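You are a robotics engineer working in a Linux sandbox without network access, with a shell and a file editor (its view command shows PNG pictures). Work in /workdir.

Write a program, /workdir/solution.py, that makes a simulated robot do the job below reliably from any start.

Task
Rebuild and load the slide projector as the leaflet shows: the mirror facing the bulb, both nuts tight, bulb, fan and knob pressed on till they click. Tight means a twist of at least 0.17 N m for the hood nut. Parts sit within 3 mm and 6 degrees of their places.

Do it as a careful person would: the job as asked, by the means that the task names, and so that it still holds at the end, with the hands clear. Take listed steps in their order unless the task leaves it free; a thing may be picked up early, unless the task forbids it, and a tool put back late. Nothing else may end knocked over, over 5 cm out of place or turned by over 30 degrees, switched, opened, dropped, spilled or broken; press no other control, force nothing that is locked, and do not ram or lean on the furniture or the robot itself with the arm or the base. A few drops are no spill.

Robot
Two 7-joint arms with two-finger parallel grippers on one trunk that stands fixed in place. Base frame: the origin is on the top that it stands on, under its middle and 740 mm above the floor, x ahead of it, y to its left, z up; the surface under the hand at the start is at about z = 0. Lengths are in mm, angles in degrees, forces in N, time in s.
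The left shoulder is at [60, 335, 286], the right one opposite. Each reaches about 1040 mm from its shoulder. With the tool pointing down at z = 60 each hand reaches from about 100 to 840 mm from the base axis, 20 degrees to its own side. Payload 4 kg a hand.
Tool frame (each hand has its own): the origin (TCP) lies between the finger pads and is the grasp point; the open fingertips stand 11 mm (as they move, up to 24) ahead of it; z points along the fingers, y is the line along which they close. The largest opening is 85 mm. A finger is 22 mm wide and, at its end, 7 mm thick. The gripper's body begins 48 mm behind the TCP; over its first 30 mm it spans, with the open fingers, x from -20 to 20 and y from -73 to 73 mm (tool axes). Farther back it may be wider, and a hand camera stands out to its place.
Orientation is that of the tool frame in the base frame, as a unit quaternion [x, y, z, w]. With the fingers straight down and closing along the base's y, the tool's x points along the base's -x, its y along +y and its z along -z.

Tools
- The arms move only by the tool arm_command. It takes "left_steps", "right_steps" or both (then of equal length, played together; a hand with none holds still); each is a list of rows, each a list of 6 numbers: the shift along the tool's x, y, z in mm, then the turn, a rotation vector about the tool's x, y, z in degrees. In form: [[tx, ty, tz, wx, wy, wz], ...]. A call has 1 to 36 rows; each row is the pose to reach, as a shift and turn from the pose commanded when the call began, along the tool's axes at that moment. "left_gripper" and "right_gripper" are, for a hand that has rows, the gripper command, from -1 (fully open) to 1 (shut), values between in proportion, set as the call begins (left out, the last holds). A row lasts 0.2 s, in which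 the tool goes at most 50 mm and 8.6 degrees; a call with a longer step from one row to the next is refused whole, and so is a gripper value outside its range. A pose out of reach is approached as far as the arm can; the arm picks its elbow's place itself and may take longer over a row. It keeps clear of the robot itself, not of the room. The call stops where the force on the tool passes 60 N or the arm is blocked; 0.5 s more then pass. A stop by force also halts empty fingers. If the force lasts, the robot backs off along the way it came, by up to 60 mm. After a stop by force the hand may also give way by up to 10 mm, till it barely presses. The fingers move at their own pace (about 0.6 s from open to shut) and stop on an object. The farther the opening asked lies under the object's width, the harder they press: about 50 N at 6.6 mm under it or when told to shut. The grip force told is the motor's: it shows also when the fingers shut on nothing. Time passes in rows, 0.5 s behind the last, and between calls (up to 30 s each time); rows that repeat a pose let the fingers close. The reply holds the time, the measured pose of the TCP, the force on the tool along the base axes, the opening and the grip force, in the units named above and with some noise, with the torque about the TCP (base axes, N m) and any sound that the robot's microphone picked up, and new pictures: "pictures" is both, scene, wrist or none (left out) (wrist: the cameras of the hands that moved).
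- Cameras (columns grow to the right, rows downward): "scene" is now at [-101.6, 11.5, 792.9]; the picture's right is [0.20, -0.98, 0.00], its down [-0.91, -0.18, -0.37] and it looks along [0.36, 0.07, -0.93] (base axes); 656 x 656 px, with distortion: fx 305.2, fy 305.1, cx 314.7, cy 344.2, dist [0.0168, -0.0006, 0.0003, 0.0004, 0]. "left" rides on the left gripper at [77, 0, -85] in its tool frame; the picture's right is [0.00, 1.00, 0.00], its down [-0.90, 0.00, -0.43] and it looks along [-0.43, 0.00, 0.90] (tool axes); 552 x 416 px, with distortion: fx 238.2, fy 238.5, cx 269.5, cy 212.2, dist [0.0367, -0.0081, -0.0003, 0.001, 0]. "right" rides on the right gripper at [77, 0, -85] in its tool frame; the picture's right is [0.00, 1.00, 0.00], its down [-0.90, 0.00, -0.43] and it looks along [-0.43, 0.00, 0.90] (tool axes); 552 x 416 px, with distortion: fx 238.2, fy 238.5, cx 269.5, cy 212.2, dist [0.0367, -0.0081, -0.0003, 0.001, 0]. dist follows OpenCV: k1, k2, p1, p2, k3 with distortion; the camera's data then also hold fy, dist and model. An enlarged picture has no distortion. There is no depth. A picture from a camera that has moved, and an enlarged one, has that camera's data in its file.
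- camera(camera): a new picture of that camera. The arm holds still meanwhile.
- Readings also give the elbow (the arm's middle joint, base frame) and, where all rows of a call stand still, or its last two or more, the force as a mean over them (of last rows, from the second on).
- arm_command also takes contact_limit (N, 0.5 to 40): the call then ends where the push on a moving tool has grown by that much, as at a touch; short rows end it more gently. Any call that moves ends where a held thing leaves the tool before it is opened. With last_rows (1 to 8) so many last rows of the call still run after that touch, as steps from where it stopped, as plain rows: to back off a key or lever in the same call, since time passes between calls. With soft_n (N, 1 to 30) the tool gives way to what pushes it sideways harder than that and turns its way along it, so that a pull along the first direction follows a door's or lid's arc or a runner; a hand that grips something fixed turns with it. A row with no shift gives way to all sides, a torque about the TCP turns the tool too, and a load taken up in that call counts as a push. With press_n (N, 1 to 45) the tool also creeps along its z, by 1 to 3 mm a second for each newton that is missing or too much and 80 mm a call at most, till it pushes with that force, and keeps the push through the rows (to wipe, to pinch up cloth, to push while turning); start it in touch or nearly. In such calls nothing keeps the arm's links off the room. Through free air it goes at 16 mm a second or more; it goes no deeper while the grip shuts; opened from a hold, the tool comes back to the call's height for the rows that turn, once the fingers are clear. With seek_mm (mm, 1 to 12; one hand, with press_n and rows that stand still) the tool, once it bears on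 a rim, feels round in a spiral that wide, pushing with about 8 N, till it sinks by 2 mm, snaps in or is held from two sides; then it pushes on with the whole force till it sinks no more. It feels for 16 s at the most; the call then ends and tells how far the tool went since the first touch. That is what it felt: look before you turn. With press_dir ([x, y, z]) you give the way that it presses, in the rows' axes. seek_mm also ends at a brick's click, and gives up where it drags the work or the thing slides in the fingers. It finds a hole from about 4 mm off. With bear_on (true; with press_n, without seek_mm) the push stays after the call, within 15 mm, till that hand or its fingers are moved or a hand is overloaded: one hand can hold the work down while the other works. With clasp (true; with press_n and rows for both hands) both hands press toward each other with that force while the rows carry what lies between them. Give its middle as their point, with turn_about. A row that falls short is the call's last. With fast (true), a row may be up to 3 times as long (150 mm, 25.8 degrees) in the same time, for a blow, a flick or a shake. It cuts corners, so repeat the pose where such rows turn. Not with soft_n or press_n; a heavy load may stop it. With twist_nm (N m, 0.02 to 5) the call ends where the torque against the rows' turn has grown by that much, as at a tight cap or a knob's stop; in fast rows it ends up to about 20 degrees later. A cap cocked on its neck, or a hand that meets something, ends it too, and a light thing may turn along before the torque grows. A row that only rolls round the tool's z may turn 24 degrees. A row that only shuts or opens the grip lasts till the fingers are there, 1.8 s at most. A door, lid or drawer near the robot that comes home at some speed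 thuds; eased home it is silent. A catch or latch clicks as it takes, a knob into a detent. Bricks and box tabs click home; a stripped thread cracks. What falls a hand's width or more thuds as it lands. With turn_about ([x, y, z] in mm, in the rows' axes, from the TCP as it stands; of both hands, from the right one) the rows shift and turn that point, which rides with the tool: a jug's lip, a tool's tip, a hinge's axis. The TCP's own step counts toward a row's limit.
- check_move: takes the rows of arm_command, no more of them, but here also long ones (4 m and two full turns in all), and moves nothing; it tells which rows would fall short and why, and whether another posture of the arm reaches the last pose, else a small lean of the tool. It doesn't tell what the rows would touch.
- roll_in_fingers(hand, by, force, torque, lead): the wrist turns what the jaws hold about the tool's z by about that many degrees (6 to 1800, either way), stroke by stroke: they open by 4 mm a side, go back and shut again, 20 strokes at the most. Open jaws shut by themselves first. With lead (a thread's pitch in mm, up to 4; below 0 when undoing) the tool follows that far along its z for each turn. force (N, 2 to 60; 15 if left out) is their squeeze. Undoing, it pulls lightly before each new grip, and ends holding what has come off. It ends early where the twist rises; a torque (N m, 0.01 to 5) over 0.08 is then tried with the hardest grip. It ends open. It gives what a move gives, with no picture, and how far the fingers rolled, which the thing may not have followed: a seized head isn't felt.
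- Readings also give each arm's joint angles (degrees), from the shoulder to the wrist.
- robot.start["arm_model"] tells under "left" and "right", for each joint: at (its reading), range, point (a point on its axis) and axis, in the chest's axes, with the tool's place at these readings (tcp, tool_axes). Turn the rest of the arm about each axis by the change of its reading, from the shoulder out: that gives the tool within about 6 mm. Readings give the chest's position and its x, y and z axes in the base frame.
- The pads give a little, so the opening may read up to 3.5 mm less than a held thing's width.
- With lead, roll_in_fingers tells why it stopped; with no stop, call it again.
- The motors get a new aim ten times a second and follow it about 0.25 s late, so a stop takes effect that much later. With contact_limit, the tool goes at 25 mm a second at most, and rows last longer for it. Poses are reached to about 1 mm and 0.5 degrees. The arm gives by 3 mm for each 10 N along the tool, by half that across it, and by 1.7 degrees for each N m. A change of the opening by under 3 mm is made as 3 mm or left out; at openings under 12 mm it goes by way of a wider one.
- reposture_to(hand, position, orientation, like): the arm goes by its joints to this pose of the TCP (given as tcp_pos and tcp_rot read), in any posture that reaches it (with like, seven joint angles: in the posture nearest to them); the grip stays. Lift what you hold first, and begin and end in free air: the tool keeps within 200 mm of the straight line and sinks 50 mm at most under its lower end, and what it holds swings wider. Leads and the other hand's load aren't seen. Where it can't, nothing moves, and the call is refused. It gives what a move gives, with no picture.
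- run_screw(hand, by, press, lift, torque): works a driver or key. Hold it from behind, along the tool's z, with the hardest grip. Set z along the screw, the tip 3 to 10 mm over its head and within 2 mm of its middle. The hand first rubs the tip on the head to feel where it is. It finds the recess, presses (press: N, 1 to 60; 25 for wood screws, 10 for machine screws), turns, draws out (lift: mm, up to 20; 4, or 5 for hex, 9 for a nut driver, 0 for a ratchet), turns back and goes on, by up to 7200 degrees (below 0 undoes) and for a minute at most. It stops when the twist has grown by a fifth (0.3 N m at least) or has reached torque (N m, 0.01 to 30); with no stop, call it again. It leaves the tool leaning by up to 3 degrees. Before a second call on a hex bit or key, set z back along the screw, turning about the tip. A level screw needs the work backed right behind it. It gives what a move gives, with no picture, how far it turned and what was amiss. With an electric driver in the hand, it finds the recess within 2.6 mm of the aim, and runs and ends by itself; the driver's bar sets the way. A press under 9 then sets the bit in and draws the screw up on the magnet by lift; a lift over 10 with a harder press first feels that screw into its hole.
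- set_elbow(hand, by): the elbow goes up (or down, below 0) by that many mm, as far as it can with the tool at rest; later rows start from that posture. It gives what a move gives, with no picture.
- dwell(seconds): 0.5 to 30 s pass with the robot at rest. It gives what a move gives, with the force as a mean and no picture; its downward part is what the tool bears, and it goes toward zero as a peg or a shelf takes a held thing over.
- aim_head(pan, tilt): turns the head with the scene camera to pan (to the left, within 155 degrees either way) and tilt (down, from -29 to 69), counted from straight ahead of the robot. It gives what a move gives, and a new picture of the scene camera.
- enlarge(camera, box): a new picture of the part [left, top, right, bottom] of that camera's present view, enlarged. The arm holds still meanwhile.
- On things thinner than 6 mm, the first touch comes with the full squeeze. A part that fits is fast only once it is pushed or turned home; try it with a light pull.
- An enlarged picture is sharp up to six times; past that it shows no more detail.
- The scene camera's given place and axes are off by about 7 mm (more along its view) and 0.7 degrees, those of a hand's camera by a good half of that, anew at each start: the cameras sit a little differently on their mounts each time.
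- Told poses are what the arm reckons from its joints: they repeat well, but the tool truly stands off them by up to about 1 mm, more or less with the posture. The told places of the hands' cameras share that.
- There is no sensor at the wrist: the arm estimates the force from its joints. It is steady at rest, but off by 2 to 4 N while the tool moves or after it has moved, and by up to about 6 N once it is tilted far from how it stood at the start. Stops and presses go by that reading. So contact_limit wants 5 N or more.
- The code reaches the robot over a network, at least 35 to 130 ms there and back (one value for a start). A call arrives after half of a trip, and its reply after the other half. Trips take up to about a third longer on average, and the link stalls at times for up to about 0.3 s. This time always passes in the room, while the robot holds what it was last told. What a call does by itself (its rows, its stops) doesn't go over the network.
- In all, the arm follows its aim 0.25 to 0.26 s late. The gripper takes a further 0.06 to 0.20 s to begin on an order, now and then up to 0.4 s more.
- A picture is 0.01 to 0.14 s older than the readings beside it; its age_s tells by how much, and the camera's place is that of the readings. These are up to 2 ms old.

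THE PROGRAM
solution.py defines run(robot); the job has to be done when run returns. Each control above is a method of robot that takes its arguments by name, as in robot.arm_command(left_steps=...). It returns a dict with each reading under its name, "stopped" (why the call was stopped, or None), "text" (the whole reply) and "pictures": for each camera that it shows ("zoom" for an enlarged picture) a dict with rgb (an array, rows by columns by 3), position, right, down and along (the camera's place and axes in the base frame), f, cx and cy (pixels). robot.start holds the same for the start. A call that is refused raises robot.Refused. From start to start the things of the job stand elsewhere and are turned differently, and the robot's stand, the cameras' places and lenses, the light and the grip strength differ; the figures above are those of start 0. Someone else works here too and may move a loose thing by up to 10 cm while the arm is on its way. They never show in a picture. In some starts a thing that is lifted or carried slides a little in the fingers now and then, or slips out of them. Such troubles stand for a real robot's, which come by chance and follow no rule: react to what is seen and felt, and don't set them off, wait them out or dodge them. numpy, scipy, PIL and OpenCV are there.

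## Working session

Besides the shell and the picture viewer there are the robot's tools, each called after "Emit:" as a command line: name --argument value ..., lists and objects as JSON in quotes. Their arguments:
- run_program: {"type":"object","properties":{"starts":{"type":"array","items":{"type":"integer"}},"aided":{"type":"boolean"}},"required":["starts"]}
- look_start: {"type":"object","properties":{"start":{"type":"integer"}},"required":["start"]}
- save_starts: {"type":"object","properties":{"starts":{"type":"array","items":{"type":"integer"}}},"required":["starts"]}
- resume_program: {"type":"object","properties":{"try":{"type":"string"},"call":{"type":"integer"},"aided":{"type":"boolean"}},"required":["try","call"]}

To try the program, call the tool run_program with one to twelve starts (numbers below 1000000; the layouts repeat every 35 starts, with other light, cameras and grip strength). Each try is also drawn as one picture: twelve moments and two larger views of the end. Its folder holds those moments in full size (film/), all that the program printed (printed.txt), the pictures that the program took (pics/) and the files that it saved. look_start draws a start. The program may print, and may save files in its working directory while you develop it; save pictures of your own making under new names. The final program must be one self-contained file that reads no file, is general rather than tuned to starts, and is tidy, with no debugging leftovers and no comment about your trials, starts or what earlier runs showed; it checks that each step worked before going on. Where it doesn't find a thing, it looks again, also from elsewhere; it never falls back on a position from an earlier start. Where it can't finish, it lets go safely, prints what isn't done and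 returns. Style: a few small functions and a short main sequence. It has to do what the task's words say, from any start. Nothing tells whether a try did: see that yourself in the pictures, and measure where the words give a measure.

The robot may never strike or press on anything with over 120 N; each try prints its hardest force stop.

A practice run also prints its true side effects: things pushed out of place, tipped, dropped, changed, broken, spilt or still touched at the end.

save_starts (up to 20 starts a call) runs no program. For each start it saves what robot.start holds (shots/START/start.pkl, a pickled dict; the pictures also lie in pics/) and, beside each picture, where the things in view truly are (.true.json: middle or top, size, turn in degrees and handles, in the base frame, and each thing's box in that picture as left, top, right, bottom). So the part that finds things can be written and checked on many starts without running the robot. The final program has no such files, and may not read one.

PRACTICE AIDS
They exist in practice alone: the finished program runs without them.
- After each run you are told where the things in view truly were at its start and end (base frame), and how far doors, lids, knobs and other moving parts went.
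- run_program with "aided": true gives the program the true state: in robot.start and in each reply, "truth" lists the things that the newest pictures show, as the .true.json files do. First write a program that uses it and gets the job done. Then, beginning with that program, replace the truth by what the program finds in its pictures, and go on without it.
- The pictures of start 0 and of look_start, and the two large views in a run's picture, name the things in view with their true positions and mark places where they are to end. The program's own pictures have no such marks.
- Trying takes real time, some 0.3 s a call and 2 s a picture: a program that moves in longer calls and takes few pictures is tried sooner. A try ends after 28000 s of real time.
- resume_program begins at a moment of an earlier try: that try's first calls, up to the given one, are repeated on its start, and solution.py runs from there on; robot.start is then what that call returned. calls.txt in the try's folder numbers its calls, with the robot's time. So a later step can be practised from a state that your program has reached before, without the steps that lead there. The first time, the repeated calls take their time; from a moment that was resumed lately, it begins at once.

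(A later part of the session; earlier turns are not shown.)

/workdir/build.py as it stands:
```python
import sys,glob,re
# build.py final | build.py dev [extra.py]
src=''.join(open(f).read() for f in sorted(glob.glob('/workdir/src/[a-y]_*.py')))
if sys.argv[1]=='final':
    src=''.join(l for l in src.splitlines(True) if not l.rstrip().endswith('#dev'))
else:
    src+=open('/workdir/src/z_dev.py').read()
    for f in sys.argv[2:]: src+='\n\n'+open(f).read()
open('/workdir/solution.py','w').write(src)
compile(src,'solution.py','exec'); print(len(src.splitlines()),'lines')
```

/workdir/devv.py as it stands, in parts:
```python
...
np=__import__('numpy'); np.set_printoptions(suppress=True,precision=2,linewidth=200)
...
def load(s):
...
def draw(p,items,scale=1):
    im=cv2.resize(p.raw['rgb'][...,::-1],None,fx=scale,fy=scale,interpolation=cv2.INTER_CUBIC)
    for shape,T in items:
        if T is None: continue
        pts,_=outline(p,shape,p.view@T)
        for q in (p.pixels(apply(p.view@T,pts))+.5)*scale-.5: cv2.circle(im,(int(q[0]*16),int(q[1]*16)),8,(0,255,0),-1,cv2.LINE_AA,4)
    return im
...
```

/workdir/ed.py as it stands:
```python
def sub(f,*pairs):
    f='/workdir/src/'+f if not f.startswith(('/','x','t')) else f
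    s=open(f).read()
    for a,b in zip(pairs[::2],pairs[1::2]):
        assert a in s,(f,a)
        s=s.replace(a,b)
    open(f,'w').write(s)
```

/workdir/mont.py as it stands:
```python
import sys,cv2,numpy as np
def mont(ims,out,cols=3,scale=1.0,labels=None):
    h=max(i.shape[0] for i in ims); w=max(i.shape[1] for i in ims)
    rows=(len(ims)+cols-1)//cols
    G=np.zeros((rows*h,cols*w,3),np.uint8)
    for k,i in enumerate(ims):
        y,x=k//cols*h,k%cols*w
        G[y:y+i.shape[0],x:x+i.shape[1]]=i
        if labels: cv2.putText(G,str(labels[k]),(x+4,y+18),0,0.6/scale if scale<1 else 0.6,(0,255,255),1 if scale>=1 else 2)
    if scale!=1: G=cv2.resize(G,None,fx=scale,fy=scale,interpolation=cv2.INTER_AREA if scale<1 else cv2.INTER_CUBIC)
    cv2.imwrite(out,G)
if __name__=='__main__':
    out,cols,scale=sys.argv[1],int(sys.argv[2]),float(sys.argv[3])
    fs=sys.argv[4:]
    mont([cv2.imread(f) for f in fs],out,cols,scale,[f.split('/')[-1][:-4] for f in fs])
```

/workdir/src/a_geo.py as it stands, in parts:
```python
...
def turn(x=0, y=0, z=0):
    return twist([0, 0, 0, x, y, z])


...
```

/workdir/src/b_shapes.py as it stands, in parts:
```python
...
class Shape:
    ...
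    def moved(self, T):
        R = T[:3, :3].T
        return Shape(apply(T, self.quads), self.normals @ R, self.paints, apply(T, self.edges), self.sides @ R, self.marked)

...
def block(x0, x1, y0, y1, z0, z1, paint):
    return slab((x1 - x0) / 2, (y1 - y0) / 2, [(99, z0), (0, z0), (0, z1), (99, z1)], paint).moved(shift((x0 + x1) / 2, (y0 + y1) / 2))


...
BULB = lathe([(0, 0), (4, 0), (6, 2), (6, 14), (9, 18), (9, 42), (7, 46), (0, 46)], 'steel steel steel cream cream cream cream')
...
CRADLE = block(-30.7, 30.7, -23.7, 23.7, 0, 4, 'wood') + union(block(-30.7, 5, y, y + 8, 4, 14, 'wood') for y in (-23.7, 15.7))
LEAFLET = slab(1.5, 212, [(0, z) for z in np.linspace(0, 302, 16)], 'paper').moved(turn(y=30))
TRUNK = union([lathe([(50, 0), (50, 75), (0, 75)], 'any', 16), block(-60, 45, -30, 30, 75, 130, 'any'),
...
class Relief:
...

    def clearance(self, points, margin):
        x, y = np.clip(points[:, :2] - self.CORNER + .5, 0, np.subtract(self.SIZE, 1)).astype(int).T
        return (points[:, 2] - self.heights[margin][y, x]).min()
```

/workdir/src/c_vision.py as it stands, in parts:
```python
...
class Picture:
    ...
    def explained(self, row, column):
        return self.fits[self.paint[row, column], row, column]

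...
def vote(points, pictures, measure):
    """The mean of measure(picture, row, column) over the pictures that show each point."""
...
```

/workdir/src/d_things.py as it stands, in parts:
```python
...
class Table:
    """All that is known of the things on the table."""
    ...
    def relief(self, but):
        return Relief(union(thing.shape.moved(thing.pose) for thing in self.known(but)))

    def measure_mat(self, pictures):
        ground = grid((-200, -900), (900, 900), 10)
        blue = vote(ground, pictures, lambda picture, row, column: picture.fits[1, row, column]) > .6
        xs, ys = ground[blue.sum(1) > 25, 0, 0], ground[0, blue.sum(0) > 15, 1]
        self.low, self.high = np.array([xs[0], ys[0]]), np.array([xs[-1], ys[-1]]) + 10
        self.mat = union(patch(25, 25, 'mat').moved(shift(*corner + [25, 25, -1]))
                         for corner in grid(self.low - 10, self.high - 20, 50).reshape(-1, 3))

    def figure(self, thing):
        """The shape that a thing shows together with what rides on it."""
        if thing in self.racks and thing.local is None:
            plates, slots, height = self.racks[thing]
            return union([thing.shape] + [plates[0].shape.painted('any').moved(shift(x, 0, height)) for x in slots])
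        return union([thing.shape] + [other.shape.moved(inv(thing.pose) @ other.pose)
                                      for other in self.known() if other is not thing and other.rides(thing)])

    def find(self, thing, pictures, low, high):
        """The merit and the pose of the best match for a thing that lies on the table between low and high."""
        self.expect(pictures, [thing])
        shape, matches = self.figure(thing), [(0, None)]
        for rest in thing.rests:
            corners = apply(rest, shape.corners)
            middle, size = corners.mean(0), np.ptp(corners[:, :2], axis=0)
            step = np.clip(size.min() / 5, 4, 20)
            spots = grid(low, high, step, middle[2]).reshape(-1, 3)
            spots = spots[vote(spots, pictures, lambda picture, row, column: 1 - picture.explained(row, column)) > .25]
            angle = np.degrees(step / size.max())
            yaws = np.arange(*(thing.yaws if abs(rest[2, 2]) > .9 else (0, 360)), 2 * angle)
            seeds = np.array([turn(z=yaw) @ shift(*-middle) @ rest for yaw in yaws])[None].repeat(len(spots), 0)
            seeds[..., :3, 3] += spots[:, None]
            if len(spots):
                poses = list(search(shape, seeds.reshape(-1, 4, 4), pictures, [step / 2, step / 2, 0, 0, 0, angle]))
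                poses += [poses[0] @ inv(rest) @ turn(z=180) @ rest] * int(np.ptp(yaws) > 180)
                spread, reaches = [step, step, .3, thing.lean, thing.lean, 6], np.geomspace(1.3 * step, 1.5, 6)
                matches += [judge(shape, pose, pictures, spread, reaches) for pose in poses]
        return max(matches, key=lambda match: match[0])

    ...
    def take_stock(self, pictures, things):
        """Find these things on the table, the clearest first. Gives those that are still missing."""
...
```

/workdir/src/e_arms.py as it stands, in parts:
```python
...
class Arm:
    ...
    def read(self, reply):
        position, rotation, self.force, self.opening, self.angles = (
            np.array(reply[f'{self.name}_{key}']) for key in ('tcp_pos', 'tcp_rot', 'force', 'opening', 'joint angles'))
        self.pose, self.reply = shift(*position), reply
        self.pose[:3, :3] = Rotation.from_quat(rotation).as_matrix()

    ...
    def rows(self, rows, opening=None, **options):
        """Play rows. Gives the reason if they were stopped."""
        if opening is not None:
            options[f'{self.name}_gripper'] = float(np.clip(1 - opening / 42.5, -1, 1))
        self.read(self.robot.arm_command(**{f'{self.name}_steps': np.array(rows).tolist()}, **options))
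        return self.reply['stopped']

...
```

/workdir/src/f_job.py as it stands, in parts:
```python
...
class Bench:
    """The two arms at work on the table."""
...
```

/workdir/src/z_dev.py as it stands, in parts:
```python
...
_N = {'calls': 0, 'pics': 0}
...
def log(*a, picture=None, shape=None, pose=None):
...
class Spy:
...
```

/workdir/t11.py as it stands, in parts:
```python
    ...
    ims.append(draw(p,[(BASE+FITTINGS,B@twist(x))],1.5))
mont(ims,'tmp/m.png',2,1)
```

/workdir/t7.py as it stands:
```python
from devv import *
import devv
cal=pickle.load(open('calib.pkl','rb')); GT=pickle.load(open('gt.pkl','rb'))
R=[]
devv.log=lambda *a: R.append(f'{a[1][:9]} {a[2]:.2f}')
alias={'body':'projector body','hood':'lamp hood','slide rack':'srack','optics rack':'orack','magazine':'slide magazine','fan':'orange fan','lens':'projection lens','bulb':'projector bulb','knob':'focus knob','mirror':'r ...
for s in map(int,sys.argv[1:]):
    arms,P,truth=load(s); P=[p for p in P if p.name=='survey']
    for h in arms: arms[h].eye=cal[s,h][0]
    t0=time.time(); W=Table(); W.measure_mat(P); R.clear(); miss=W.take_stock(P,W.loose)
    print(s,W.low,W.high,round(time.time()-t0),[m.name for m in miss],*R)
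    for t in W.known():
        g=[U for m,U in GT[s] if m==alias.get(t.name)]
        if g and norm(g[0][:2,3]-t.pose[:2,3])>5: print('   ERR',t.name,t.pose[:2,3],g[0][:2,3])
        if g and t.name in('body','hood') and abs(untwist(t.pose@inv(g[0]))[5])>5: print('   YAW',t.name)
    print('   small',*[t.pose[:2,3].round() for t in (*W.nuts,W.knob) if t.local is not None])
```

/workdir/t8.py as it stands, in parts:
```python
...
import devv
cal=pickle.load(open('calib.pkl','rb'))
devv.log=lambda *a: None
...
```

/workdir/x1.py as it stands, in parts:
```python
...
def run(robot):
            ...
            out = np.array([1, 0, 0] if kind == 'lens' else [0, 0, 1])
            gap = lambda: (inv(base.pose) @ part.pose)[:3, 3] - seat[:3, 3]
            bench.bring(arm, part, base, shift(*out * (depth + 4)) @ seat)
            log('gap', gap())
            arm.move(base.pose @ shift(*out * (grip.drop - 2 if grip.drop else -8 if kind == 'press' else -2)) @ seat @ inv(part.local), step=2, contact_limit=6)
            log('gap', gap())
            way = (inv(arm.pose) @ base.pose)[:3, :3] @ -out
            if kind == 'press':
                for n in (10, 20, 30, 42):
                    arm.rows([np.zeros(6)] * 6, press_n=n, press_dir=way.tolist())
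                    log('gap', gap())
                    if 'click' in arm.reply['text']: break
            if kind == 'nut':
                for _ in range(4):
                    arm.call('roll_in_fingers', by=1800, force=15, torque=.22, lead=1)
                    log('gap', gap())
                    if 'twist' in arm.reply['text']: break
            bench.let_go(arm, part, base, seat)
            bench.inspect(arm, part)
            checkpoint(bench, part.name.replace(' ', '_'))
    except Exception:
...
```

Emit:
run_program --starts '[2,4,5]'

```text
start 2: the program ran to its end; ended at 215 s after 81 calls; force stops 0; side effects: none; picture: runs/013_start2/film.png
truly, at the start (base frame, mm): projector body middle [348.0, -25.0, 58.0], turned -95.0 degrees; red-framed mirror middle [160.0, 214.0, 29.0], turned -80.0 degrees; condenser lens middle [147.0, 285.0, 29.0], turned -80.0 degrees; green heat filter middle [154.0, 250.0, 29.0], turned -80.0 degrees; condenser lens middle [166.0, 179.0, 29.0], turned -80.0 degrees; lamp hood middle [452.0, 368.0, 40.0], turned -10.0 degrees; projection lens middle [541.0, -359.0, 23.0], turned -89.0 degrees; slide magazine middle [109.0, -70.0, 13.0], turned -105.0 degrees; white photo slide middle [287.0, -325.0, 31.0], turned -90.0 degrees; blue photo slide middle [288.0, -229.0, 31.0], turned -90.0 degrees; yellow photo slide middle [287.0, -389.0, 31.0], turned -90.0 degrees; green photo slide middle [288.0, -261.0, 31.0], turned -90.0 degrees; red photo slide middle [287.0, -357.0, 31.0], turned -90.0 degrees; orange photo slide middle [287.0, -293.0, 31.0], turned -90.0 degrees; projector bulb middle [460.0, 172.0, 9.0], turned -176.0 degrees; orange fan middle [143.0, 64.0, 16.0], turned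 69.0 degrees
truly, at the end (base frame, mm): projector body middle [348.0, -25.0, 58.0], turned -95.0 degrees; red-framed mirror middle [160.0, 214.0, 29.0], turned -80.0 degrees; condenser lens middle [147.0, 285.0, 29.0], turned -80.0 degrees; green heat filter middle [154.0, 250.0, 29.0], turned -80.0 degrees; condenser lens middle [166.0, 179.0, 29.0], turned -80.0 degrees; lamp hood middle [452.0, 368.0, 40.0], turned -10.0 degrees; projection lens middle [541.0, -359.0, 23.0], turned -89.0 degrees; slide magazine middle [109.0, -70.0, 13.0], turned -105.0 degrees; white photo slide middle [287.0, -325.0, 31.0], turned -90.0 degrees; blue photo slide middle [288.0, -229.0, 31.0], turned -90.0 degrees; yellow photo slide middle [287.0, -389.0, 31.0], turned -90.0 degrees; green photo slide middle [288.0, -261.0, 31.0], turned -90.0 degrees; red photo slide middle [287.0, -357.0, 31.0], turned -90.0 degrees; orange photo slide middle [287.0, -293.0, 31.0], turned -90.0 degrees; projector bulb middle [460.0, 172.0, 9.0], turned -176.0 degrees; orange fan middle [397.0, 86.0, 60.0], turned 40.0 degrees

start 4: the program ran to its end; ended at 146 s after 60 calls; force stops 0; side effects: none; picture: runs/013_start4/film.png
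truly, at the start (base frame, mm): projector body middle [285.0, 97.0, 58.0], turned 179.0 degrees; red-framed mirror middle [265.0, 352.0, 29.0], turned -90.0 degrees; condenser lens middle [265.0, 424.0, 29.0], turned -90.0 degrees; green heat filter middle [265.0, 388.0, 29.0], turned -90.0 degrees; condenser lens middle [265.0, 316.0, 29.0], turned -90.0 degrees; lamp hood middle [443.0, 449.0, 40.0], turned 35.0 degrees; projection lens middle [543.0, -381.0, 23.0], turned 57.0 degrees; slide magazine middle [310.0, -169.0, 13.0], turned -62.0 degrees; white photo slide middle [206.0, -253.0, 31.0], turned -90.0 degrees; blue photo slide middle [205.0, -157.0, 31.0], turned -90.0 degrees; yellow photo slide middle [206.0, -317.0, 31.0], turned -90.0 degrees; green photo slide middle [206.0, -189.0, 31.0], turned -90.0 degrees; red photo slide middle [206.0, -285.0, 31.0], turned -90.0 degrees; orange photo slide middle [206.0, -221.0, 31.0], turned -90.0 degrees; projector bulb middle [436.0, 241.0, 9.0], turned -116.0 degrees; orange fan middle [164.0, 263.0, 16.0], turned 0.0 degrees
truly, at the end (base frame, mm): projector body middle [285.0, 97.0, 58.0], turned 179.0 degrees; red-framed mirror middle [265.0, 352.0, 29.0], turned -90.0 degrees; condenser lens middle [265.0, 424.0, 29.0], turned -90.0 degrees; green heat filter middle [265.0, 388.0, 29.0], turned -90.0 degrees; condenser lens middle [265.0, 316.0, 29.0], turned -90.0 degrees; lamp hood middle [443.0, 449.0, 40.0], turned 35.0 degrees; projection lens middle [543.0, -381.0, 23.0], turned 57.0 degrees; slide magazine middle [310.0, -169.0, 13.0], turned -62.0 degrees; white photo slide middle [206.0, -253.0, 31.0], turned -90.0 degrees; blue photo slide middle [205.0, -157.0, 31.0], turned -90.0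 degrees; yellow photo slide middle [206.0, -317.0, 31.0], turned -90.0 degrees; green photo slide middle [206.0, -189.0, 31.0], turned -90.0 degrees; red photo slide middle [206.0, -285.0, 31.0], turned -90.0 degrees; orange photo slide middle [206.0, -221.0, 31.0], turned -90.0 degrees; projector bulb middle [436.0, 241.0, 9.0], turned -116.0 degrees; orange fan middle [164.0, 263.0, 16.0], turned 0.0 degrees

start 5: the program ran to its end; ended at 146 s after 61 calls; force stops 0; side effects: none; picture: runs/013_start5/film.png
truly, at the start (base frame, mm): projector body middle [248.0, 57.0, 58.0], turned 176.0 degrees; red-framed mirror middle [248.0, 377.0, 29.0], turned -112.0 degrees; condenser lens middle [275.0, 444.0, 29.0], turned -112.0 degrees; green heat filter middle [261.0, 410.0, 29.0], turned -112.0 degrees; condenser lens middle [235.0, 344.0, 29.0], turned -112.0 degrees; lamp hood middle [594.0, 387.0, 40.0], turned 36.0 degrees; projection lens middle [409.0, -401.0, 23.0], turned -73.0 degrees; slide magazine middle [273.0, -150.0, 13.0], turned -115.0 degrees; white photo slide middle [154.0, -222.0, 31.0], turned -83.0 degrees; blue photo slide middle [143.0, -127.0, 31.0], turned -83.0 degrees; yellow photo slide middle [162.0, -286.0, 31.0], turned -83.0 degrees; green photo slide middle [147.0, -159.0, 31.0], turned -83.0 degrees; red photo slide middle [158.0, -254.0, 31.0], turned -83.0 degrees; orange photo slide middle [151.0, -190.0, 31.0], turned -83.0 degrees; projector bulb middle [310.0, 209.0, 9.0], turned -72.0 degrees; orange fan middle [109.0, 244.0, 16.0], turned 54.0 degrees
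truly, at the end (base frame, mm): projector body middle [248.0, 57.0, 58.0], turned 176.0 degrees; red-framed mirror middle [248.0, 377.0, 29.0], turned -112.0 degrees; condenser lens middle [275.0, 444.0, 29.0], turned -112.0 degrees; green heat filter middle [261.0, 410.0, 29.0], turned -112.0 degrees; condenser lens middle [235.0, 344.0, 29.0], turned -112.0 degrees; lamp hood middle [594.0, 387.0, 40.0], turned 36.0 degrees; projection lens middle [409.0, -401.0, 23.0], turned -73.0 degrees; slide magazine middle [273.0, -150.0, 13.0], turned -115.0 degrees; white photo slide middle [154.0, -222.0, 31.0], turned -83.0 degrees; blue photo slide middle [143.0, -127.0, 31.0], turned -83.0 degrees; yellow photo slide middle [162.0, -286.0, 31.0], turned -83.0 degrees; green photo slide middle [147.0, -159.0, 31.0], turned -83.0 degrees; red photo slide middle [158.0, -254.0, 31.0], turned -83.0 degrees; orange photo slide middle [151.0, -190.0, 31.0], turned -83.0 degrees; projector bulb middle [310.0, 209.0, 9.0], turned -72.0 degrees; orange fan middle [109.0, 244.0, 16.0], turned 54.0 degrees
```

```bash
cd /workdir; cat > lg <<'E'
#!/bin/bash
# lg RUN_startK [from-regex] [v]   (v: with calls)
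f=/workdir/runs/$1/log.txt
if [ -n "$3" ]; then sed -n "/${2:-.}/,\$p" $f | sed -e 's/arm_command //; s/the force on the tool changed by as much as was asked; the commanded pose now lies on the row.s line, as far along as the tool got/TOUCH/; s/\([0-9]\.[0-9][0-9]\)[0-9]*/\1/g; s/  */ /g' | cut -c1-${W:-330}
else sed -n "/${2:-.}/,\$p" $f | grep -v '^   #' | grep -v '^    \|^  File\|^Traceback\|^ $' | sed 's/  */ /g' | cut -c1-200; fi
E
chmod +x lg; ./lg 013_start2 'plan fan' v | tail -32; ./lg 013_start4 | tail -4; ./lg 013_start5 | tail -4
```

```text
 #69 t=195.7 right 4 [ 0. -0. -30. 0. 0. 0.] -> [143.2, 64.0, 72.7] F[-0.5, 0.8, -1.2] o15.8 q[ 64 34 -19 113 18 36 -26] 
 #70 t=198.9 right 12 [112.2 229.6 -63.6 -0. 0.1 28.4] -> [397.8, 87.1, 136.1] F[1.6, -1.3, 0.8] o15.8 q[ 43 40 -13 82 10 59 -18] 
held fan 0.66 [-0.33 -0.18 0.07 0.14 0.17 -0.03] [0.73 0.25 0.71 0.42 0.83 0.49] [2]
body 0.70 [-0.1 -1.05 0.22 -0.47] [0.25 0.15 0.32 0.08] [3]
 #72 t=200.8 right 6 [ 0. 0. 24. -0. -0.5 0.3] {'contact_limit': 8} -> [397.7, 86.6, 112.3] F[-1.4, -0.3, -0.1] o15.8 q[ 43 43 -13 83 10 56 -18] 
held fan 0.68 [-0.03 -0.07 0. -0.05 0.08 -0.02] [0.78 0.25 0.72 0.42 0.91 0.51] [4]
body 0.70 [-0.03 -0.15 0.14 -0.05] [0.27 0.14 0.28 0.07] [5]
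 #74 t=202.4 right 4 [ 0.6 -0.2 10.3 0. 0.2 0.4] {'contact_limit': 8} -> [398.1, 87.4, 101.6] F[0.5, 2.0, 1.1] o15.8 q[ 44 44 -12 83 10 55 -19] 
gap [-0.17 0.01 14.58] 
 #75 t=204.2 right 13 [-0.1 0.1 22.6 0. 0.2 -0.1] {'contact_limit': 6} -> [398.0, 87.9, 96.4] F[-0.7, 1.0, 0.8] o15.8 q[ 44 44 -12 83 10 54 -19] ["stopped in row 6 (right hand): TOUCH"]
gap [-0.66 -0.13 9.38] 
 #76 t=206.0 right 6 [0. 0. 0. 0. 0. 0.] {'press_n': 10, 'press_dir': [0.00, 0.00, 0.99]} -> [398.2, 87.7, 88.2] F[-0.5, 1.1, 8.8] o15.8 q[ 44 44 -12 84 11 53 -19] 
gap [-0.51 0.17 1.17] 
 #77 t=207.8 right 6 [0. 0. 0. 0. 0. 0.] {'press_n': 20, 'press_dir': [0.00, 0.00, 0.99]} -> [398.1, 87.7, 88.0] F[-2.9, -2.2, 19.5] o15.8 q[ 44 44 -12 84 11 53 -19] 
gap [-0.51 0.07 0.97] 
 #78 t=209.5 right 6 [0. 0. 0. 0. 0. 0.] {'press_n': 30, 'press_dir': [0.00, 0.00, 0.99]} -> [398.2, 87.7, 87.9] F[-5.1, -5.2, 29.9] o15.8 q[ 44 45 -12 84 11 53 -19] 
gap [-0.48 0.09 0.88] 
 #79 t=211.3 right 6 [0. 0. 0. 0. 0. 0.] {'press_n': 42, 'press_dir': [0.00, 0.00, 0.99]} -> [399.3, 88.1, 83.5] F[-7.4, -8.5, 42.0] o15.8 q[ 44 45 -12 84 11 52 -19] ['heard: snap']
gap [-1.08 1.38 -3.53] 
 #80 t=213.1 right 3 [0. 0. 0. 0. 0. 0.] {'right_gripper': 0.39} -> [399.1, 87.9, 83.4] F[0.7, 1.8, 2.0] o25.6 q[ 44 45 -12 84 11 52 -19] 
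 #81 t=214.6 right 5 [ 0. 0.1 -30. -0. -0. -0. ] -> [398.1, 87.5, 90.5] F[1.0, 0.6, 0.2] o25.6 q[ 44 44 -12 84 11 53 -19] 
Traceback (most recent call last):
 File "solution.py", line 1095, in run
 bench.let_go(arm, part, base, seat)
 ~~~~~~~~~~~~^^^^^^^^^^^^^^^^^^^^^^^
 File "solution.py", line 955, in let_go
 arm.reach(shift(z=30) @ arm.pose, step=8)
 ~~~~~~~~~^^^^^^^^^^^^^^^^^^^^^^^^^^^^^^^^
 File "solution.py", line 759, in reach
 raise Trouble(f'the {self.name} arm fell short')
<run_path>.Trouble: the right arm fell short
 
match fan 0.99 [164.6 264. -0. 0. -0. 34.3] 
match front nut 0.89 [ 384.5 -310.5 0. 0. 0. 17.3] 
match bulb 0.63 [661.4 208.6 9. -81.1 60.8 81.1] 
<run_path>.Trouble: not found: bulb
match fan 1.23 [109.9 244.2 -0. 0. 0. 8.9] 
match knob 0.97 [ 516. -313.3 -0. -0. 0. 2.2] 
match bulb 0.64 [647.2 265.8 9. 64.2 72.4 -64.2] 
<run_path>.Trouble: not found: bulb
```

```bash
cd /workdir; cat > x2.py <<'E'
def run(robot):
    bench = _N['bench'] = Bench(Spy(robot, 75)); t = bench.table
    arm = bench.arms[1]
    z = np.zeros(6)
    arm.rows([z] * 8, press_n=44); log(arm.reply['text'])
    arm.read(arm.robot.dwell(seconds=1))
    arm.rows([z] * 3)
    for _ in range(8):
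        arm.rows([[0, 0, -1.5, 0, 0, 0]] * 2)
E
python3 build.py dev x2.py
```

```text
1066 lines
```

Emit:
resume_program --try "013_start2" --call 75

```text
start 2: the program ran to its end; ended at 217 s after 11 calls; force stops 0; side effects: sp fan is still touched; picture: runs/014_start2/film.png
truly, at the start (base frame, mm): projector body middle [348.0, -25.0, 58.0], turned -95.0 degrees; red-framed mirror middle [160.0, 214.0, 29.0], turned -80.0 degrees; condenser lens middle [147.0, 285.0, 29.0], turned -80.0 degrees; green heat filter middle [154.0, 250.0, 29.0], turned -80.0 degrees; condenser lens middle [166.0, 179.0, 29.0], turned -80.0 degrees; lamp hood middle [452.0, 368.0, 40.0], turned -10.0 degrees; projection lens middle [541.0, -359.0, 23.0], turned -89.0 degrees; slide magazine middle [109.0, -70.0, 13.0], turned -105.0 degrees; white photo slide middle [287.0, -325.0, 31.0], turned -90.0 degrees; blue photo slide middle [288.0, -229.0, 31.0], turned -90.0 degrees; yellow photo slide middle [287.0, -389.0, 31.0], turned -90.0 degrees; green photo slide middle [288.0, -261.0, 31.0], turned -90.0 degrees; red photo slide middle [287.0, -357.0, 31.0], turned -90.0 degrees; orange photo slide middle [287.0, -293.0, 31.0], turned -90.0 degrees; projector bulb middle [460.0, 172.0, 9.0], turned -176.0 degrees; orange fan middle [143.0, 64.0, 16.0], turned 69.0 degrees
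truly, at the end (base frame, mm): projector body middle [348.0, -25.0, 58.0], turned -95.0 degrees; red-framed mirror middle [160.0, 214.0, 29.0], turned -80.0 degrees; condenser lens middle [147.0, 285.0, 29.0], turned -80.0 degrees; green heat filter middle [154.0, 250.0, 29.0], turned -80.0 degrees; condenser lens middle [166.0, 179.0, 29.0], turned -80.0 degrees; lamp hood middle [452.0, 368.0, 40.0], turned -10.0 degrees; projection lens middle [541.0, -359.0, 23.0], turned -89.0 degrees; slide magazine middle [109.0, -70.0, 13.0], turned -105.0 degrees; white photo slide middle [287.0, -325.0, 31.0], turned -90.0 degrees; blue photo slide middle [288.0, -229.0, 31.0], turned -90.0 degrees; yellow photo slide middle [287.0, -389.0, 31.0], turned -90.0 degrees; green photo slide middle [288.0, -261.0, 31.0], turned -90.0 degrees; red photo slide middle [287.0, -357.0, 31.0], turned -90.0 degrees; orange photo slide middle [287.0, -293.0, 31.0], turned -90.0 degrees; projector bulb middle [460.0, 172.0, 9.0], turned -176.0 degrees; orange fan middle [397.0, 87.0, 60.0], turned 40.0 degrees
```

```bash
cd /workdir; ls runs | tail -1; ./lg $(ls runs | tail -1) . v | grep -v '^left\|^chest\|^head'
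```

```text
014_start2
 #76 t=206.4 right 8 [0. 0. 0. 0. 0. 0.] {'press_n': 44} -> [399.0, 88.1, 83.7] F[-6.8, -9.7, 42.4] o15.8 q[ 44 45 -12 84 11 52 -19] ['heard: snap']
t: 206.4
right_tcp_pos: [399.0, 88.1, 83.7]
right_tcp_rot: [0.93, 0.34, 0.0, 0.00]
right_force: [-6.8, -9.7, 42.4]
right_mean force: [-4.49, -5.61, 26.17]
right_moment: [-0.4, 0.24, -0.12]
right_opening: 15.8
right_finger_force: 37.1
right_joint angles: [44.0, 44.9, -12.0, 84.1, 10.8, 52.1, -19.0]
right_elbow: [277.0, -128.1, 585.1]
right joints allow a turn about the tool's z of: [210.0, -230.0]
heard: snap 
 #77 t=208.0 dwell right {'seconds': 1} -> [399.1, 88.1, 83.6] F[-6.5, -9.6, 42.6] o15.8 q[ 44 45 -12 84 11 52 -19] 
 #78 t=209.1 right 3 [0. 0. 0. 0. 0. 0.] -> [399.1, 88.2, 83.6] F[-6.3, -9.3, 42.4] o15.8 q[ 44 45 -12 84 11 52 -19] 
 #79 t=210.1 right 2 [ 0. 0. -1.5 0. 0. 0. ] -> [399.1, 88.2, 83.6] F[-6.1, -9.0, 40.7] o15.8 q[ 44 45 -12 84 11 52 -19] 
 #80 t=211.1 right 2 [ 0. 0. -1.5 0. 0. 0. ] -> [399.2, 88.2, 83.6] F[-5.7, -8.4, 39.1] o15.8 q[ 44 45 -12 84 11 52 -19] 
 #81 t=212.0 right 2 [ 0. 0. -1.5 0. 0. 0. ] -> [399.2, 88.2, 83.6] F[-4.9, -7.3, 35.6] o15.8 q[ 44 45 -12 84 11 52 -19] 
 #82 t=213.0 right 2 [ 0. 0. -1.5 0. 0. 0. ] -> [399.2, 88.2, 83.6] F[-4.5, -6.7, 33.8] o15.8 q[ 44 45 -12 84 11 52 -19] 
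 #83 t=214.0 right 2 [ 0. 0. -1.5 0. 0. 0. ] -> [399.3, 88.3, 83.6] F[-3.7, -5.6, 30.2] o15.8 q[ 44 45 -12 84 11 52 -19] 
 #84 t=214.9 right 2 [ 0. 0. -1.5 0. 0. 0. ] -> [399.3, 88.3, 83.6] F[-3.2, -5.1, 28.4] o15.8 q[ 44 45 -12 84 11 52 -19] 
 #85 t=215.9 right 2 [ 0. 0. -1.5 0. 0. 0. ] -> [399.2, 88.2, 83.6] F[-2.8, -4.3, 25.0] o15.8 q[ 44 45 -12 84 11 52 -19] 
 #86 t=216.9 right 2 [ 0. 0. -1.5 0. 0. 0. ] -> [399.3, 88.2, 83.6] F[-2.2, -3.4, 23.2] o15.8 q[ 44 45 -12 84 11 52 -19] 
```

```bash
cd /workdir; cat runs/013_start4/pics/009_zoom.json | head -c 600; echo; ls runs/013_start4/pics | grep png | tr '\n' ' '; OMP_NUM_THREADS=1 python3 t7.py 4 5 | cut -c1-300
```

```text
{"position": [379.1, 450.2, 498.5], "right": [1.0, -0.0073, -0.0012], "down": [-0.0067, -0.9593, 0.2825], "along": [-0.0032, -0.2825, -0.9593], "f": 406.4, "cx": 85.1, "cy": 352.8, "age_s": 0.095}
000_left.png 000_right.png 000_scene.png 008_zoom.png 009_zoom.png 011_zoom.png 012_zoom.png 016_zoom.png 017_zoom.png 024_zoom.png 025_zoom.png 028_zoom.png 029_zoom.png 033_zoom.png 034_zoom.png 038_zoom.png 040_zoom.png 046_zoom.png 048_zoom.png 052_zoom.png 056_zoom.png 063_zoom.png 066_zoom.png 070_zoom.png 072_zoom.png 076_zoom.png 079_zoom.png 4 [ -60 -550] [740 690] 34 ['bulb'] body 1.25 leaflet 0.92 hood 1.38 slide rac 1.14 optics ra 1.20 magazine 1.34 stand 1.35 cradle 1.18 rear nut 1.12 fan 1.03 knob 1.00 lens 0.96 front nut 0.88 bulb 0.71
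   YAW hood
   small [462. -84.] [ 382. -309.] [273. -32.]
5 [ -60 -540] [740 690] 35 [] body 1.35 leaflet 1.03 hood 1.17 slide rac 1.09 optics ra 1.20 magazine 1.35 stand 1.23 bulb 1.19 cradle 1.18 rear nut 1.10 lens 1.08 front nut 1.05 fan 0.98 knob 0.87
   YAW hood
   small [ 482. -266.] [ 380. -266.] [ 515. -314.]
```

```bash
cd /workdir; cat > t9.py <<'E'
from devv import *
import devv
cal=pickle.load(open('calib.pkl','rb'))
devv.log=lambda *a: 0
s=4
arms,P,truth=load(s); P=[p for p in P if p.name=='survey']
for h in arms: arms[h].eye=cal[s,h][0]
W=Table(); W.measure_mat(P); W.take_stock(P,W.loose[:2]); print(W.leaflet.pose)
m,T=W.find(W.bulb,P,W.low,W.high); print(m,T)
ims=[]
for k in (0,1,3,4,8):
    p=P[k]; ims.append(draw(p,[(LEAFLET,W.leaflet.pose),(BULB,T)]))
    r,c=np.indices(p.paint.shape); ims.append(cv2.cvtColor((p.explained(r,c).astype(np.float32)*200+55*(p.paint>0)).astype(np.uint8),cv2.COLOR_GRAY2BGR))
mont(ims,'tmp/m.png',4,0.7)
E
OMP_NUM_THREADS=1 python3 t9.py
```

```text
[[  1.     0.01   0.05 520.73]
 [ -0.01   1.     0.04  40.42]
 [ -0.05  -0.04   1.    -0.02]
 [  0.     0.     0.     1.  ]]
0.634038985131264 [[ -0.     0.72  -0.69 705.59]
 [ -0.    -0.69  -0.72 250.98]
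 [ -1.    -0.     0.     9.  ]
 [  0.     0.     0.     1.  ]]
```

View /workdir/tmp/m.png

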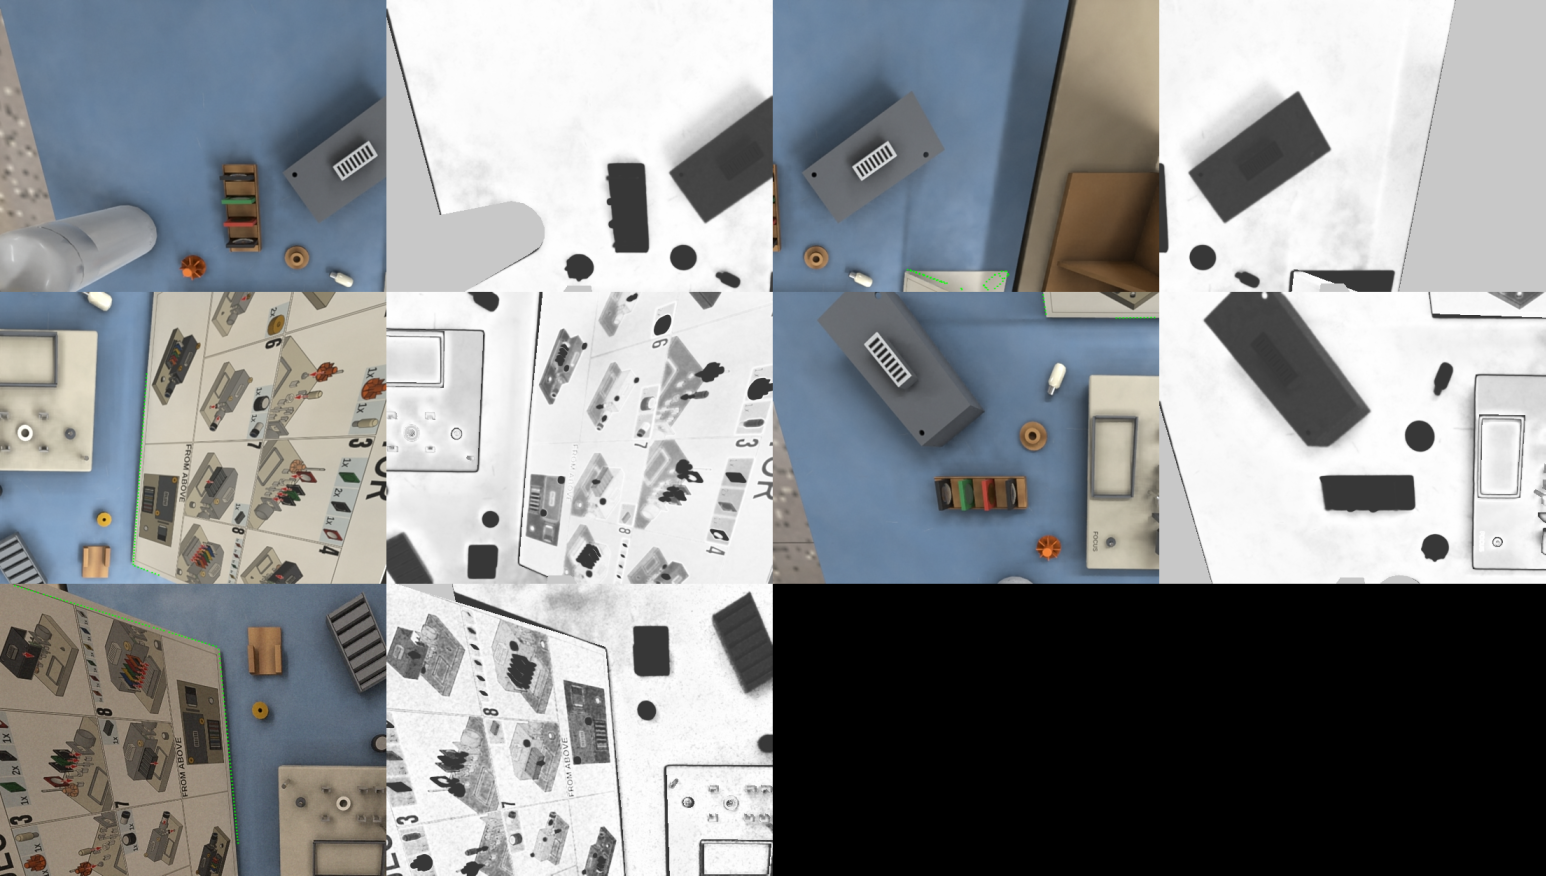

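```bash
cd /workdir; python3 - <<'E'
from ed import sub
sub('b_shapes.py',"'paper').moved(turn(y=30))","'paper').moved(turn(y=30)) + block(3, 200, -212, 212, 0, 2, 'paper')",
'''    def clearance(self, points, margin):
        x, y = np.clip(points[:, :2] - self.CORNER + .5, 0, np.subtract(self.SIZE, 1)).astype(int).T
        return (points[:, 2] - self.heights[margin][y, x]).min()
''','''    def under(self, points, margin):
        x, y = np.clip(points[:, :2] - self.CORNER + .5, 0, np.subtract(self.SIZE, 1)).astype(int).T
        return self.heights[margin][y, x]

    def clearance(self, points, margin):
        return (points[:, 2] - self.under(points, margin)).min()
''')
sub('d_things.py',".3, thing.lean, thing.lean, 6]",".3, .05, thing.lean, 6]",
"        shape, matches = self.figure(thing), [(0, None)]\n","        shape, relief, matches = self.figure(thing), self.relief([thing]), [(0, None)]\n",
"            spots = spots[vote(","            spots = spots[relief.under(spots, 3) == 0]\n            spots = spots[vote(")
sub('x1.py',"""                for n in (10, 20, 30, 42):
                    arm.rows([np.zeros(6)] * 6, press_n=n, press_dir=way.tolist())
                    log('gap', gap())
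                    if 'click' in arm.reply['text']: break
""","""                for n in (15, 30, 44):
                    arm.rows([np.zeros(6)] * 7, press_n=n, press_dir=way.tolist())
                    log('gap', gap())
                    if 'heard' in arm.reply['text']: break
                arm.rows([np.zeros(6)] * 8, press_n=2, press_dir=way.tolist())
""")
E
(OMP_NUM_THREADS=1 python3 t7.py 0 1 2 3 4 5 > tmp/t7a.txt 2>&1 &) ; OMP_NUM_THREADS=1 python3 t7.py 6 7 8 9 10 11 > tmp/t7b.txt 2>&1; sleep 15; cat tmp/t7a.txt tmp/t7b.txt | grep -v 'small\|YAW' | cut -c1-260; python3 build.py dev x1.py
```

```text
6 [ -60 -640] [730 600] 37 [] body 1.23 leaflet 1.06 hood 0.89 slide rac 1.18 optics ra 0.99 magazine 1.31 bulb 1.32 stand 1.27 cradle 1.22 lens 1.21 front nut 1.19 rear nut 1.01 fan 0.99 knob 0.95
   ERR heat filter [145.22 166.21] [147. 171.]
7 [ -60 -440] [730 740] 36 [] body 1.32 leaflet 0.97 hood 1.08 slide rac 1.20 optics ra 1.17 magazine 1.39 stand 1.38 bulb 1.24 cradle 1.20 rear nut 1.12 lens 1.02 fan 1.00 front nut 0.96 knob 0.92
8 [ -60 -440] [730 760] 38 [] body 1.33 leaflet 1.07 hood 1.03 slide rac 1.20 optics ra 1.10 magazine 1.31 stand 1.27 cradle 1.19 rear nut 1.19 front nut 1.12 fan 1.08 lens 1.08 knob 1.00 bulb 0.90
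9 [ -60 -540] [730 690] 38 [] body 1.27 leaflet 0.99 hood 1.21 slide rac 1.05 optics ra 1.18 magazine 1.21 stand 1.40 bulb 1.40 cradle 1.26 knob 1.05 lens 1.03 front nut 1.02 fan 0.89 rear nut 0.86
10 [ -60 -540] [740 690] 38 [] body 1.32 leaflet 1.07 hood 1.18 slide rac 1.06 optics ra 1.09 magazine 1.15 stand 1.35 knob 1.12 bulb 1.12 cradle 1.11 fan 1.10 rear nut 1.05 front nut 1.00 lens 0.77
11 [ -60 -540] [730 690] 36 [] body 1.36 leaflet 0.92 hood 1.29 slide rac 1.23 optics ra 1.21 magazine 1.12 stand 1.36 fan 1.33 bulb 1.29 front nut 1.27 lens 1.21 cradle 1.08 knob 1.07 rear nut 0.95
1104 lines
```

```bash
cd /workdir; cat tmp/t7a.txt | grep -v 'small\|YAW' | cut -c1-260
```

```text
0 [ -60 -540] [740 690] 46 [] body 1.42 leaflet 1.04 hood 1.29 slide rac 1.12 optics ra 1.24 magazine 1.18 stand 1.38 rear nut 1.33 fan 1.21 cradle 1.17 lens 1.12 front nut 1.06 bulb 1.03 knob 0.91
1 [ -60 -540] [730 690] 47 [] body 1.35 leaflet 1.07 hood 1.24 slide rac 1.29 optics ra 1.14 magazine 1.22 rear nut 1.50 bulb 1.47 stand 1.45 front nut 1.30 lens 1.19 cradle 1.17 knob 1.03 fan 0.82
2 [ -60 -640] [740 600] 39 [] body 1.31 leaflet 1.03 hood 1.28 slide rac 1.17 optics ra 1.24 magazine 1.22 stand 1.57 bulb 1.41 front nut 1.35 rear nut 1.20 cradle 1.16 fan 1.12 lens 1.11 knob 0.94
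3 [ -60 -490] [730 740] 39 ['rear nut'] body 1.34 leaflet 1.04 hood 1.25 slide rac 1.29 optics ra 1.07 magazine 1.40 bulb 1.38 stand 1.37 cradle 1.31 lens 1.30 front nut 1.30 fan 1.12 knob 0.96 rear nut 0.04
4 [ -60 -550] [740 690] 36 [] body 1.25 leaflet 0.99 hood 1.38 slide rac 1.14 optics ra 1.20 magazine 1.34 stand 1.36 cradle 1.18 front nut 1.13 bulb 1.11 fan 1.03 knob 1.02 lens 0.97 rear nut 0.87
5 [ -60 -540] [740 690] 36 [] body 1.35 leaflet 1.05 hood 1.17 slide rac 1.10 optics ra 1.20 magazine 1.35 stand 1.24 cradle 1.18 bulb 1.18 rear nut 1.10 front nut 1.09 lens 1.08 fan 0.97 knob 0.85
```

Emit:
run_program --starts '[2,4,5]'

```text
start 2: the program ran to its end; ended at 216 s after 83 calls; force stops 0; side effects: none; picture: runs/015_start2/film.png
truly, at the start (base frame, mm): projector body middle [348.0, -25.0, 58.0], turned -95.0 degrees; red-framed mirror middle [160.0, 214.0, 29.0], turned -80.0 degrees; condenser lens middle [147.0, 285.0, 29.0], turned -80.0 degrees; green heat filter middle [154.0, 250.0, 29.0], turned -80.0 degrees; condenser lens middle [166.0, 179.0, 29.0], turned -80.0 degrees; lamp hood middle [452.0, 368.0, 40.0], turned -10.0 degrees; projection lens middle [541.0, -359.0, 23.0], turned -89.0 degrees; slide magazine middle [109.0, -70.0, 13.0], turned -105.0 degrees; white photo slide middle [287.0, -325.0, 31.0], turned -90.0 degrees; blue photo slide middle [288.0, -229.0, 31.0], turned -90.0 degrees; yellow photo slide middle [287.0, -389.0, 31.0], turned -90.0 degrees; green photo slide middle [288.0, -261.0, 31.0], turned -90.0 degrees; red photo slide middle [287.0, -357.0, 31.0], turned -90.0 degrees; orange photo slide middle [287.0, -293.0, 31.0], turned -90.0 degrees; projector bulb middle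 [460.0, 172.0, 9.0], turned -176.0 degrees; orange fan middle [143.0, 64.0, 16.0], turned 69.0 degrees
truly, at the end (base frame, mm): projector body middle [348.0, -25.0, 58.0], turned -95.0 degrees; red-framed mirror middle [160.0, 214.0, 29.0], turned -80.0 degrees; condenser lens middle [147.0, 285.0, 29.0], turned -80.0 degrees; green heat filter middle [154.0, 250.0, 29.0], turned -80.0 degrees; condenser lens middle [166.0, 179.0, 29.0], turned -80.0 degrees; lamp hood middle [452.0, 368.0, 40.0], turned -10.0 degrees; projection lens middle [541.0, -359.0, 23.0], turned -89.0 degrees; slide magazine middle [109.0, -70.0, 13.0], turned -105.0 degrees; white photo slide middle [287.0, -325.0, 31.0], turned -90.0 degrees; blue photo slide middle [288.0, -229.0, 31.0], turned -90.0 degrees; yellow photo slide middle [287.0, -389.0, 31.0], turned -90.0 degrees; green photo slide middle [288.0, -261.0, 31.0], turned -90.0 degrees; red photo slide middle [287.0, -357.0, 31.0], turned -90.0 degrees; orange photo slide middle [287.0, -293.0, 31.0], turned -90.0 degrees; projector bulb middle [460.0, 172.0, 9.0], turned -176.0 degrees; orange fan middle [397.0, 86.0, 60.0], turned 40.0 degrees

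start 4: the program ran to its end; ended at 191 s after 65 calls; force stops 0; side effects: none; picture: runs/015_start4/film.png
truly, at the start (base frame, mm): projector body middle [285.0, 97.0, 58.0], turned 179.0 degrees; red-framed mirror middle [265.0, 352.0, 29.0], turned -90.0 degrees; condenser lens middle [265.0, 424.0, 29.0], turned -90.0 degrees; green heat filter middle [265.0, 388.0, 29.0], turned -90.0 degrees; condenser lens middle [265.0, 316.0, 29.0], turned -90.0 degrees; lamp hood middle [443.0, 449.0, 40.0], turned 35.0 degrees; projection lens middle [543.0, -381.0, 23.0], turned 57.0 degrees; slide magazine middle [310.0, -169.0, 13.0], turned -62.0 degrees; white photo slide middle [206.0, -253.0, 31.0], turned -90.0 degrees; blue photo slide middle [205.0, -157.0, 31.0], turned -90.0 degrees; yellow photo slide middle [206.0, -317.0, 31.0], turned -90.0 degrees; green photo slide middle [206.0, -189.0, 31.0], turned -90.0 degrees; red photo slide middle [206.0, -285.0, 31.0], turned -90.0 degrees; orange photo slide middle [206.0, -221.0, 31.0], turned -90.0 degrees; projector bulb middle [436.0, 241.0, 9.0], turned -116.0 degrees; orange fan middle [164.0, 263.0, 16.0], turned 0.0 degrees
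truly, at the end (base frame, mm): projector body middle [285.0, 97.0, 58.0], turned 179.0 degrees; red-framed mirror middle [265.0, 352.0, 29.0], turned -90.0 degrees; condenser lens middle [265.0, 424.0, 29.0], turned -90.0 degrees; green heat filter middle [265.0, 388.0, 29.0], turned -90.0 degrees; condenser lens middle [265.0, 316.0, 29.0], turned -90.0 degrees; lamp hood middle [443.0, 449.0, 40.0], turned 35.0 degrees; projection lens middle [543.0, -381.0, 23.0], turned 57.0 degrees; slide magazine middle [310.0, -169.0, 13.0], turned -62.0 degrees; white photo slide middle [206.0, -253.0, 31.0], turned -90.0 degrees; blue photo slide middle [205.0, -157.0, 31.0], turned -90.0 degrees; yellow photo slide middle [206.0, -317.0, 31.0], turned -90.0 degrees; green photo slide middle [206.0, -189.0, 31.0], turned -90.0 degrees; red photo slide middle [206.0, -285.0, 31.0], turned -90.0 degrees; orange photo slide middle [206.0, -221.0, 31.0], turned -90.0 degrees; projector bulb middle [436.0, 241.0, 9.0], turned -116.0 degrees; orange fan middle [164.0, 263.0, 16.0], turned 0.0 degrees

start 5: the program ran to its end; ended at 194 s after 68 calls; force stops 0; side effects: none; picture: runs/015_start5/film.png
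truly, at the start (base frame, mm): projector body middle [248.0, 57.0, 58.0], turned 176.0 degrees; red-framed mirror middle [248.0, 377.0, 29.0], turned -112.0 degrees; condenser lens middle [275.0, 444.0, 29.0], turned -112.0 degrees; green heat filter middle [261.0, 410.0, 29.0], turned -112.0 degrees; condenser lens middle [235.0, 344.0, 29.0], turned -112.0 degrees; lamp hood middle [594.0, 387.0, 40.0], turned 36.0 degrees; projection lens middle [409.0, -401.0, 23.0], turned -73.0 degrees; slide magazine middle [273.0, -150.0, 13.0], turned -115.0 degrees; white photo slide middle [154.0, -222.0, 31.0], turned -83.0 degrees; blue photo slide middle [143.0, -127.0, 31.0], turned -83.0 degrees; yellow photo slide middle [162.0, -286.0, 31.0], turned -83.0 degrees; green photo slide middle [147.0, -159.0, 31.0], turned -83.0 degrees; red photo slide middle [158.0, -254.0, 31.0], turned -83.0 degrees; orange photo slide middle [151.0, -190.0, 31.0], turned -83.0 degrees; projector bulb middle [310.0, 209.0, 9.0], turned -72.0 degrees; orange fan middle [109.0, 244.0, 16.0], turned 54.0 degrees
truly, at the end (base frame, mm): projector body middle [248.0, 57.0, 58.0], turned 176.0 degrees; red-framed mirror middle [248.0, 377.0, 29.0], turned -112.0 degrees; condenser lens middle [275.0, 444.0, 29.0], turned -112.0 degrees; green heat filter middle [261.0, 410.0, 29.0], turned -112.0 degrees; condenser lens middle [235.0, 344.0, 29.0], turned -112.0 degrees; lamp hood middle [594.0, 387.0, 40.0], turned 36.0 degrees; projection lens middle [409.0, -401.0, 23.0], turned -73.0 degrees; slide magazine middle [273.0, -150.0, 13.0], turned -115.0 degrees; white photo slide middle [154.0, -222.0, 31.0], turned -83.0 degrees; blue photo slide middle [143.0, -127.0, 31.0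], turned -83.0 degrees; yellow photo slide middle [162.0, -286.0, 31.0], turned -83.0 degrees; green photo slide middle [147.0, -159.0, 31.0], turned -83.0 degrees; red photo slide middle [158.0, -254.0, 31.0], turned -83.0 degrees; orange photo slide middle [151.0, -190.0, 31.0], turned -83.0 degrees; projector bulb middle [310.0, 209.0, 9.0], turned -72.0 degrees; orange fan middle [109.0, 244.0, 16.0], turned 54.0 degrees
```

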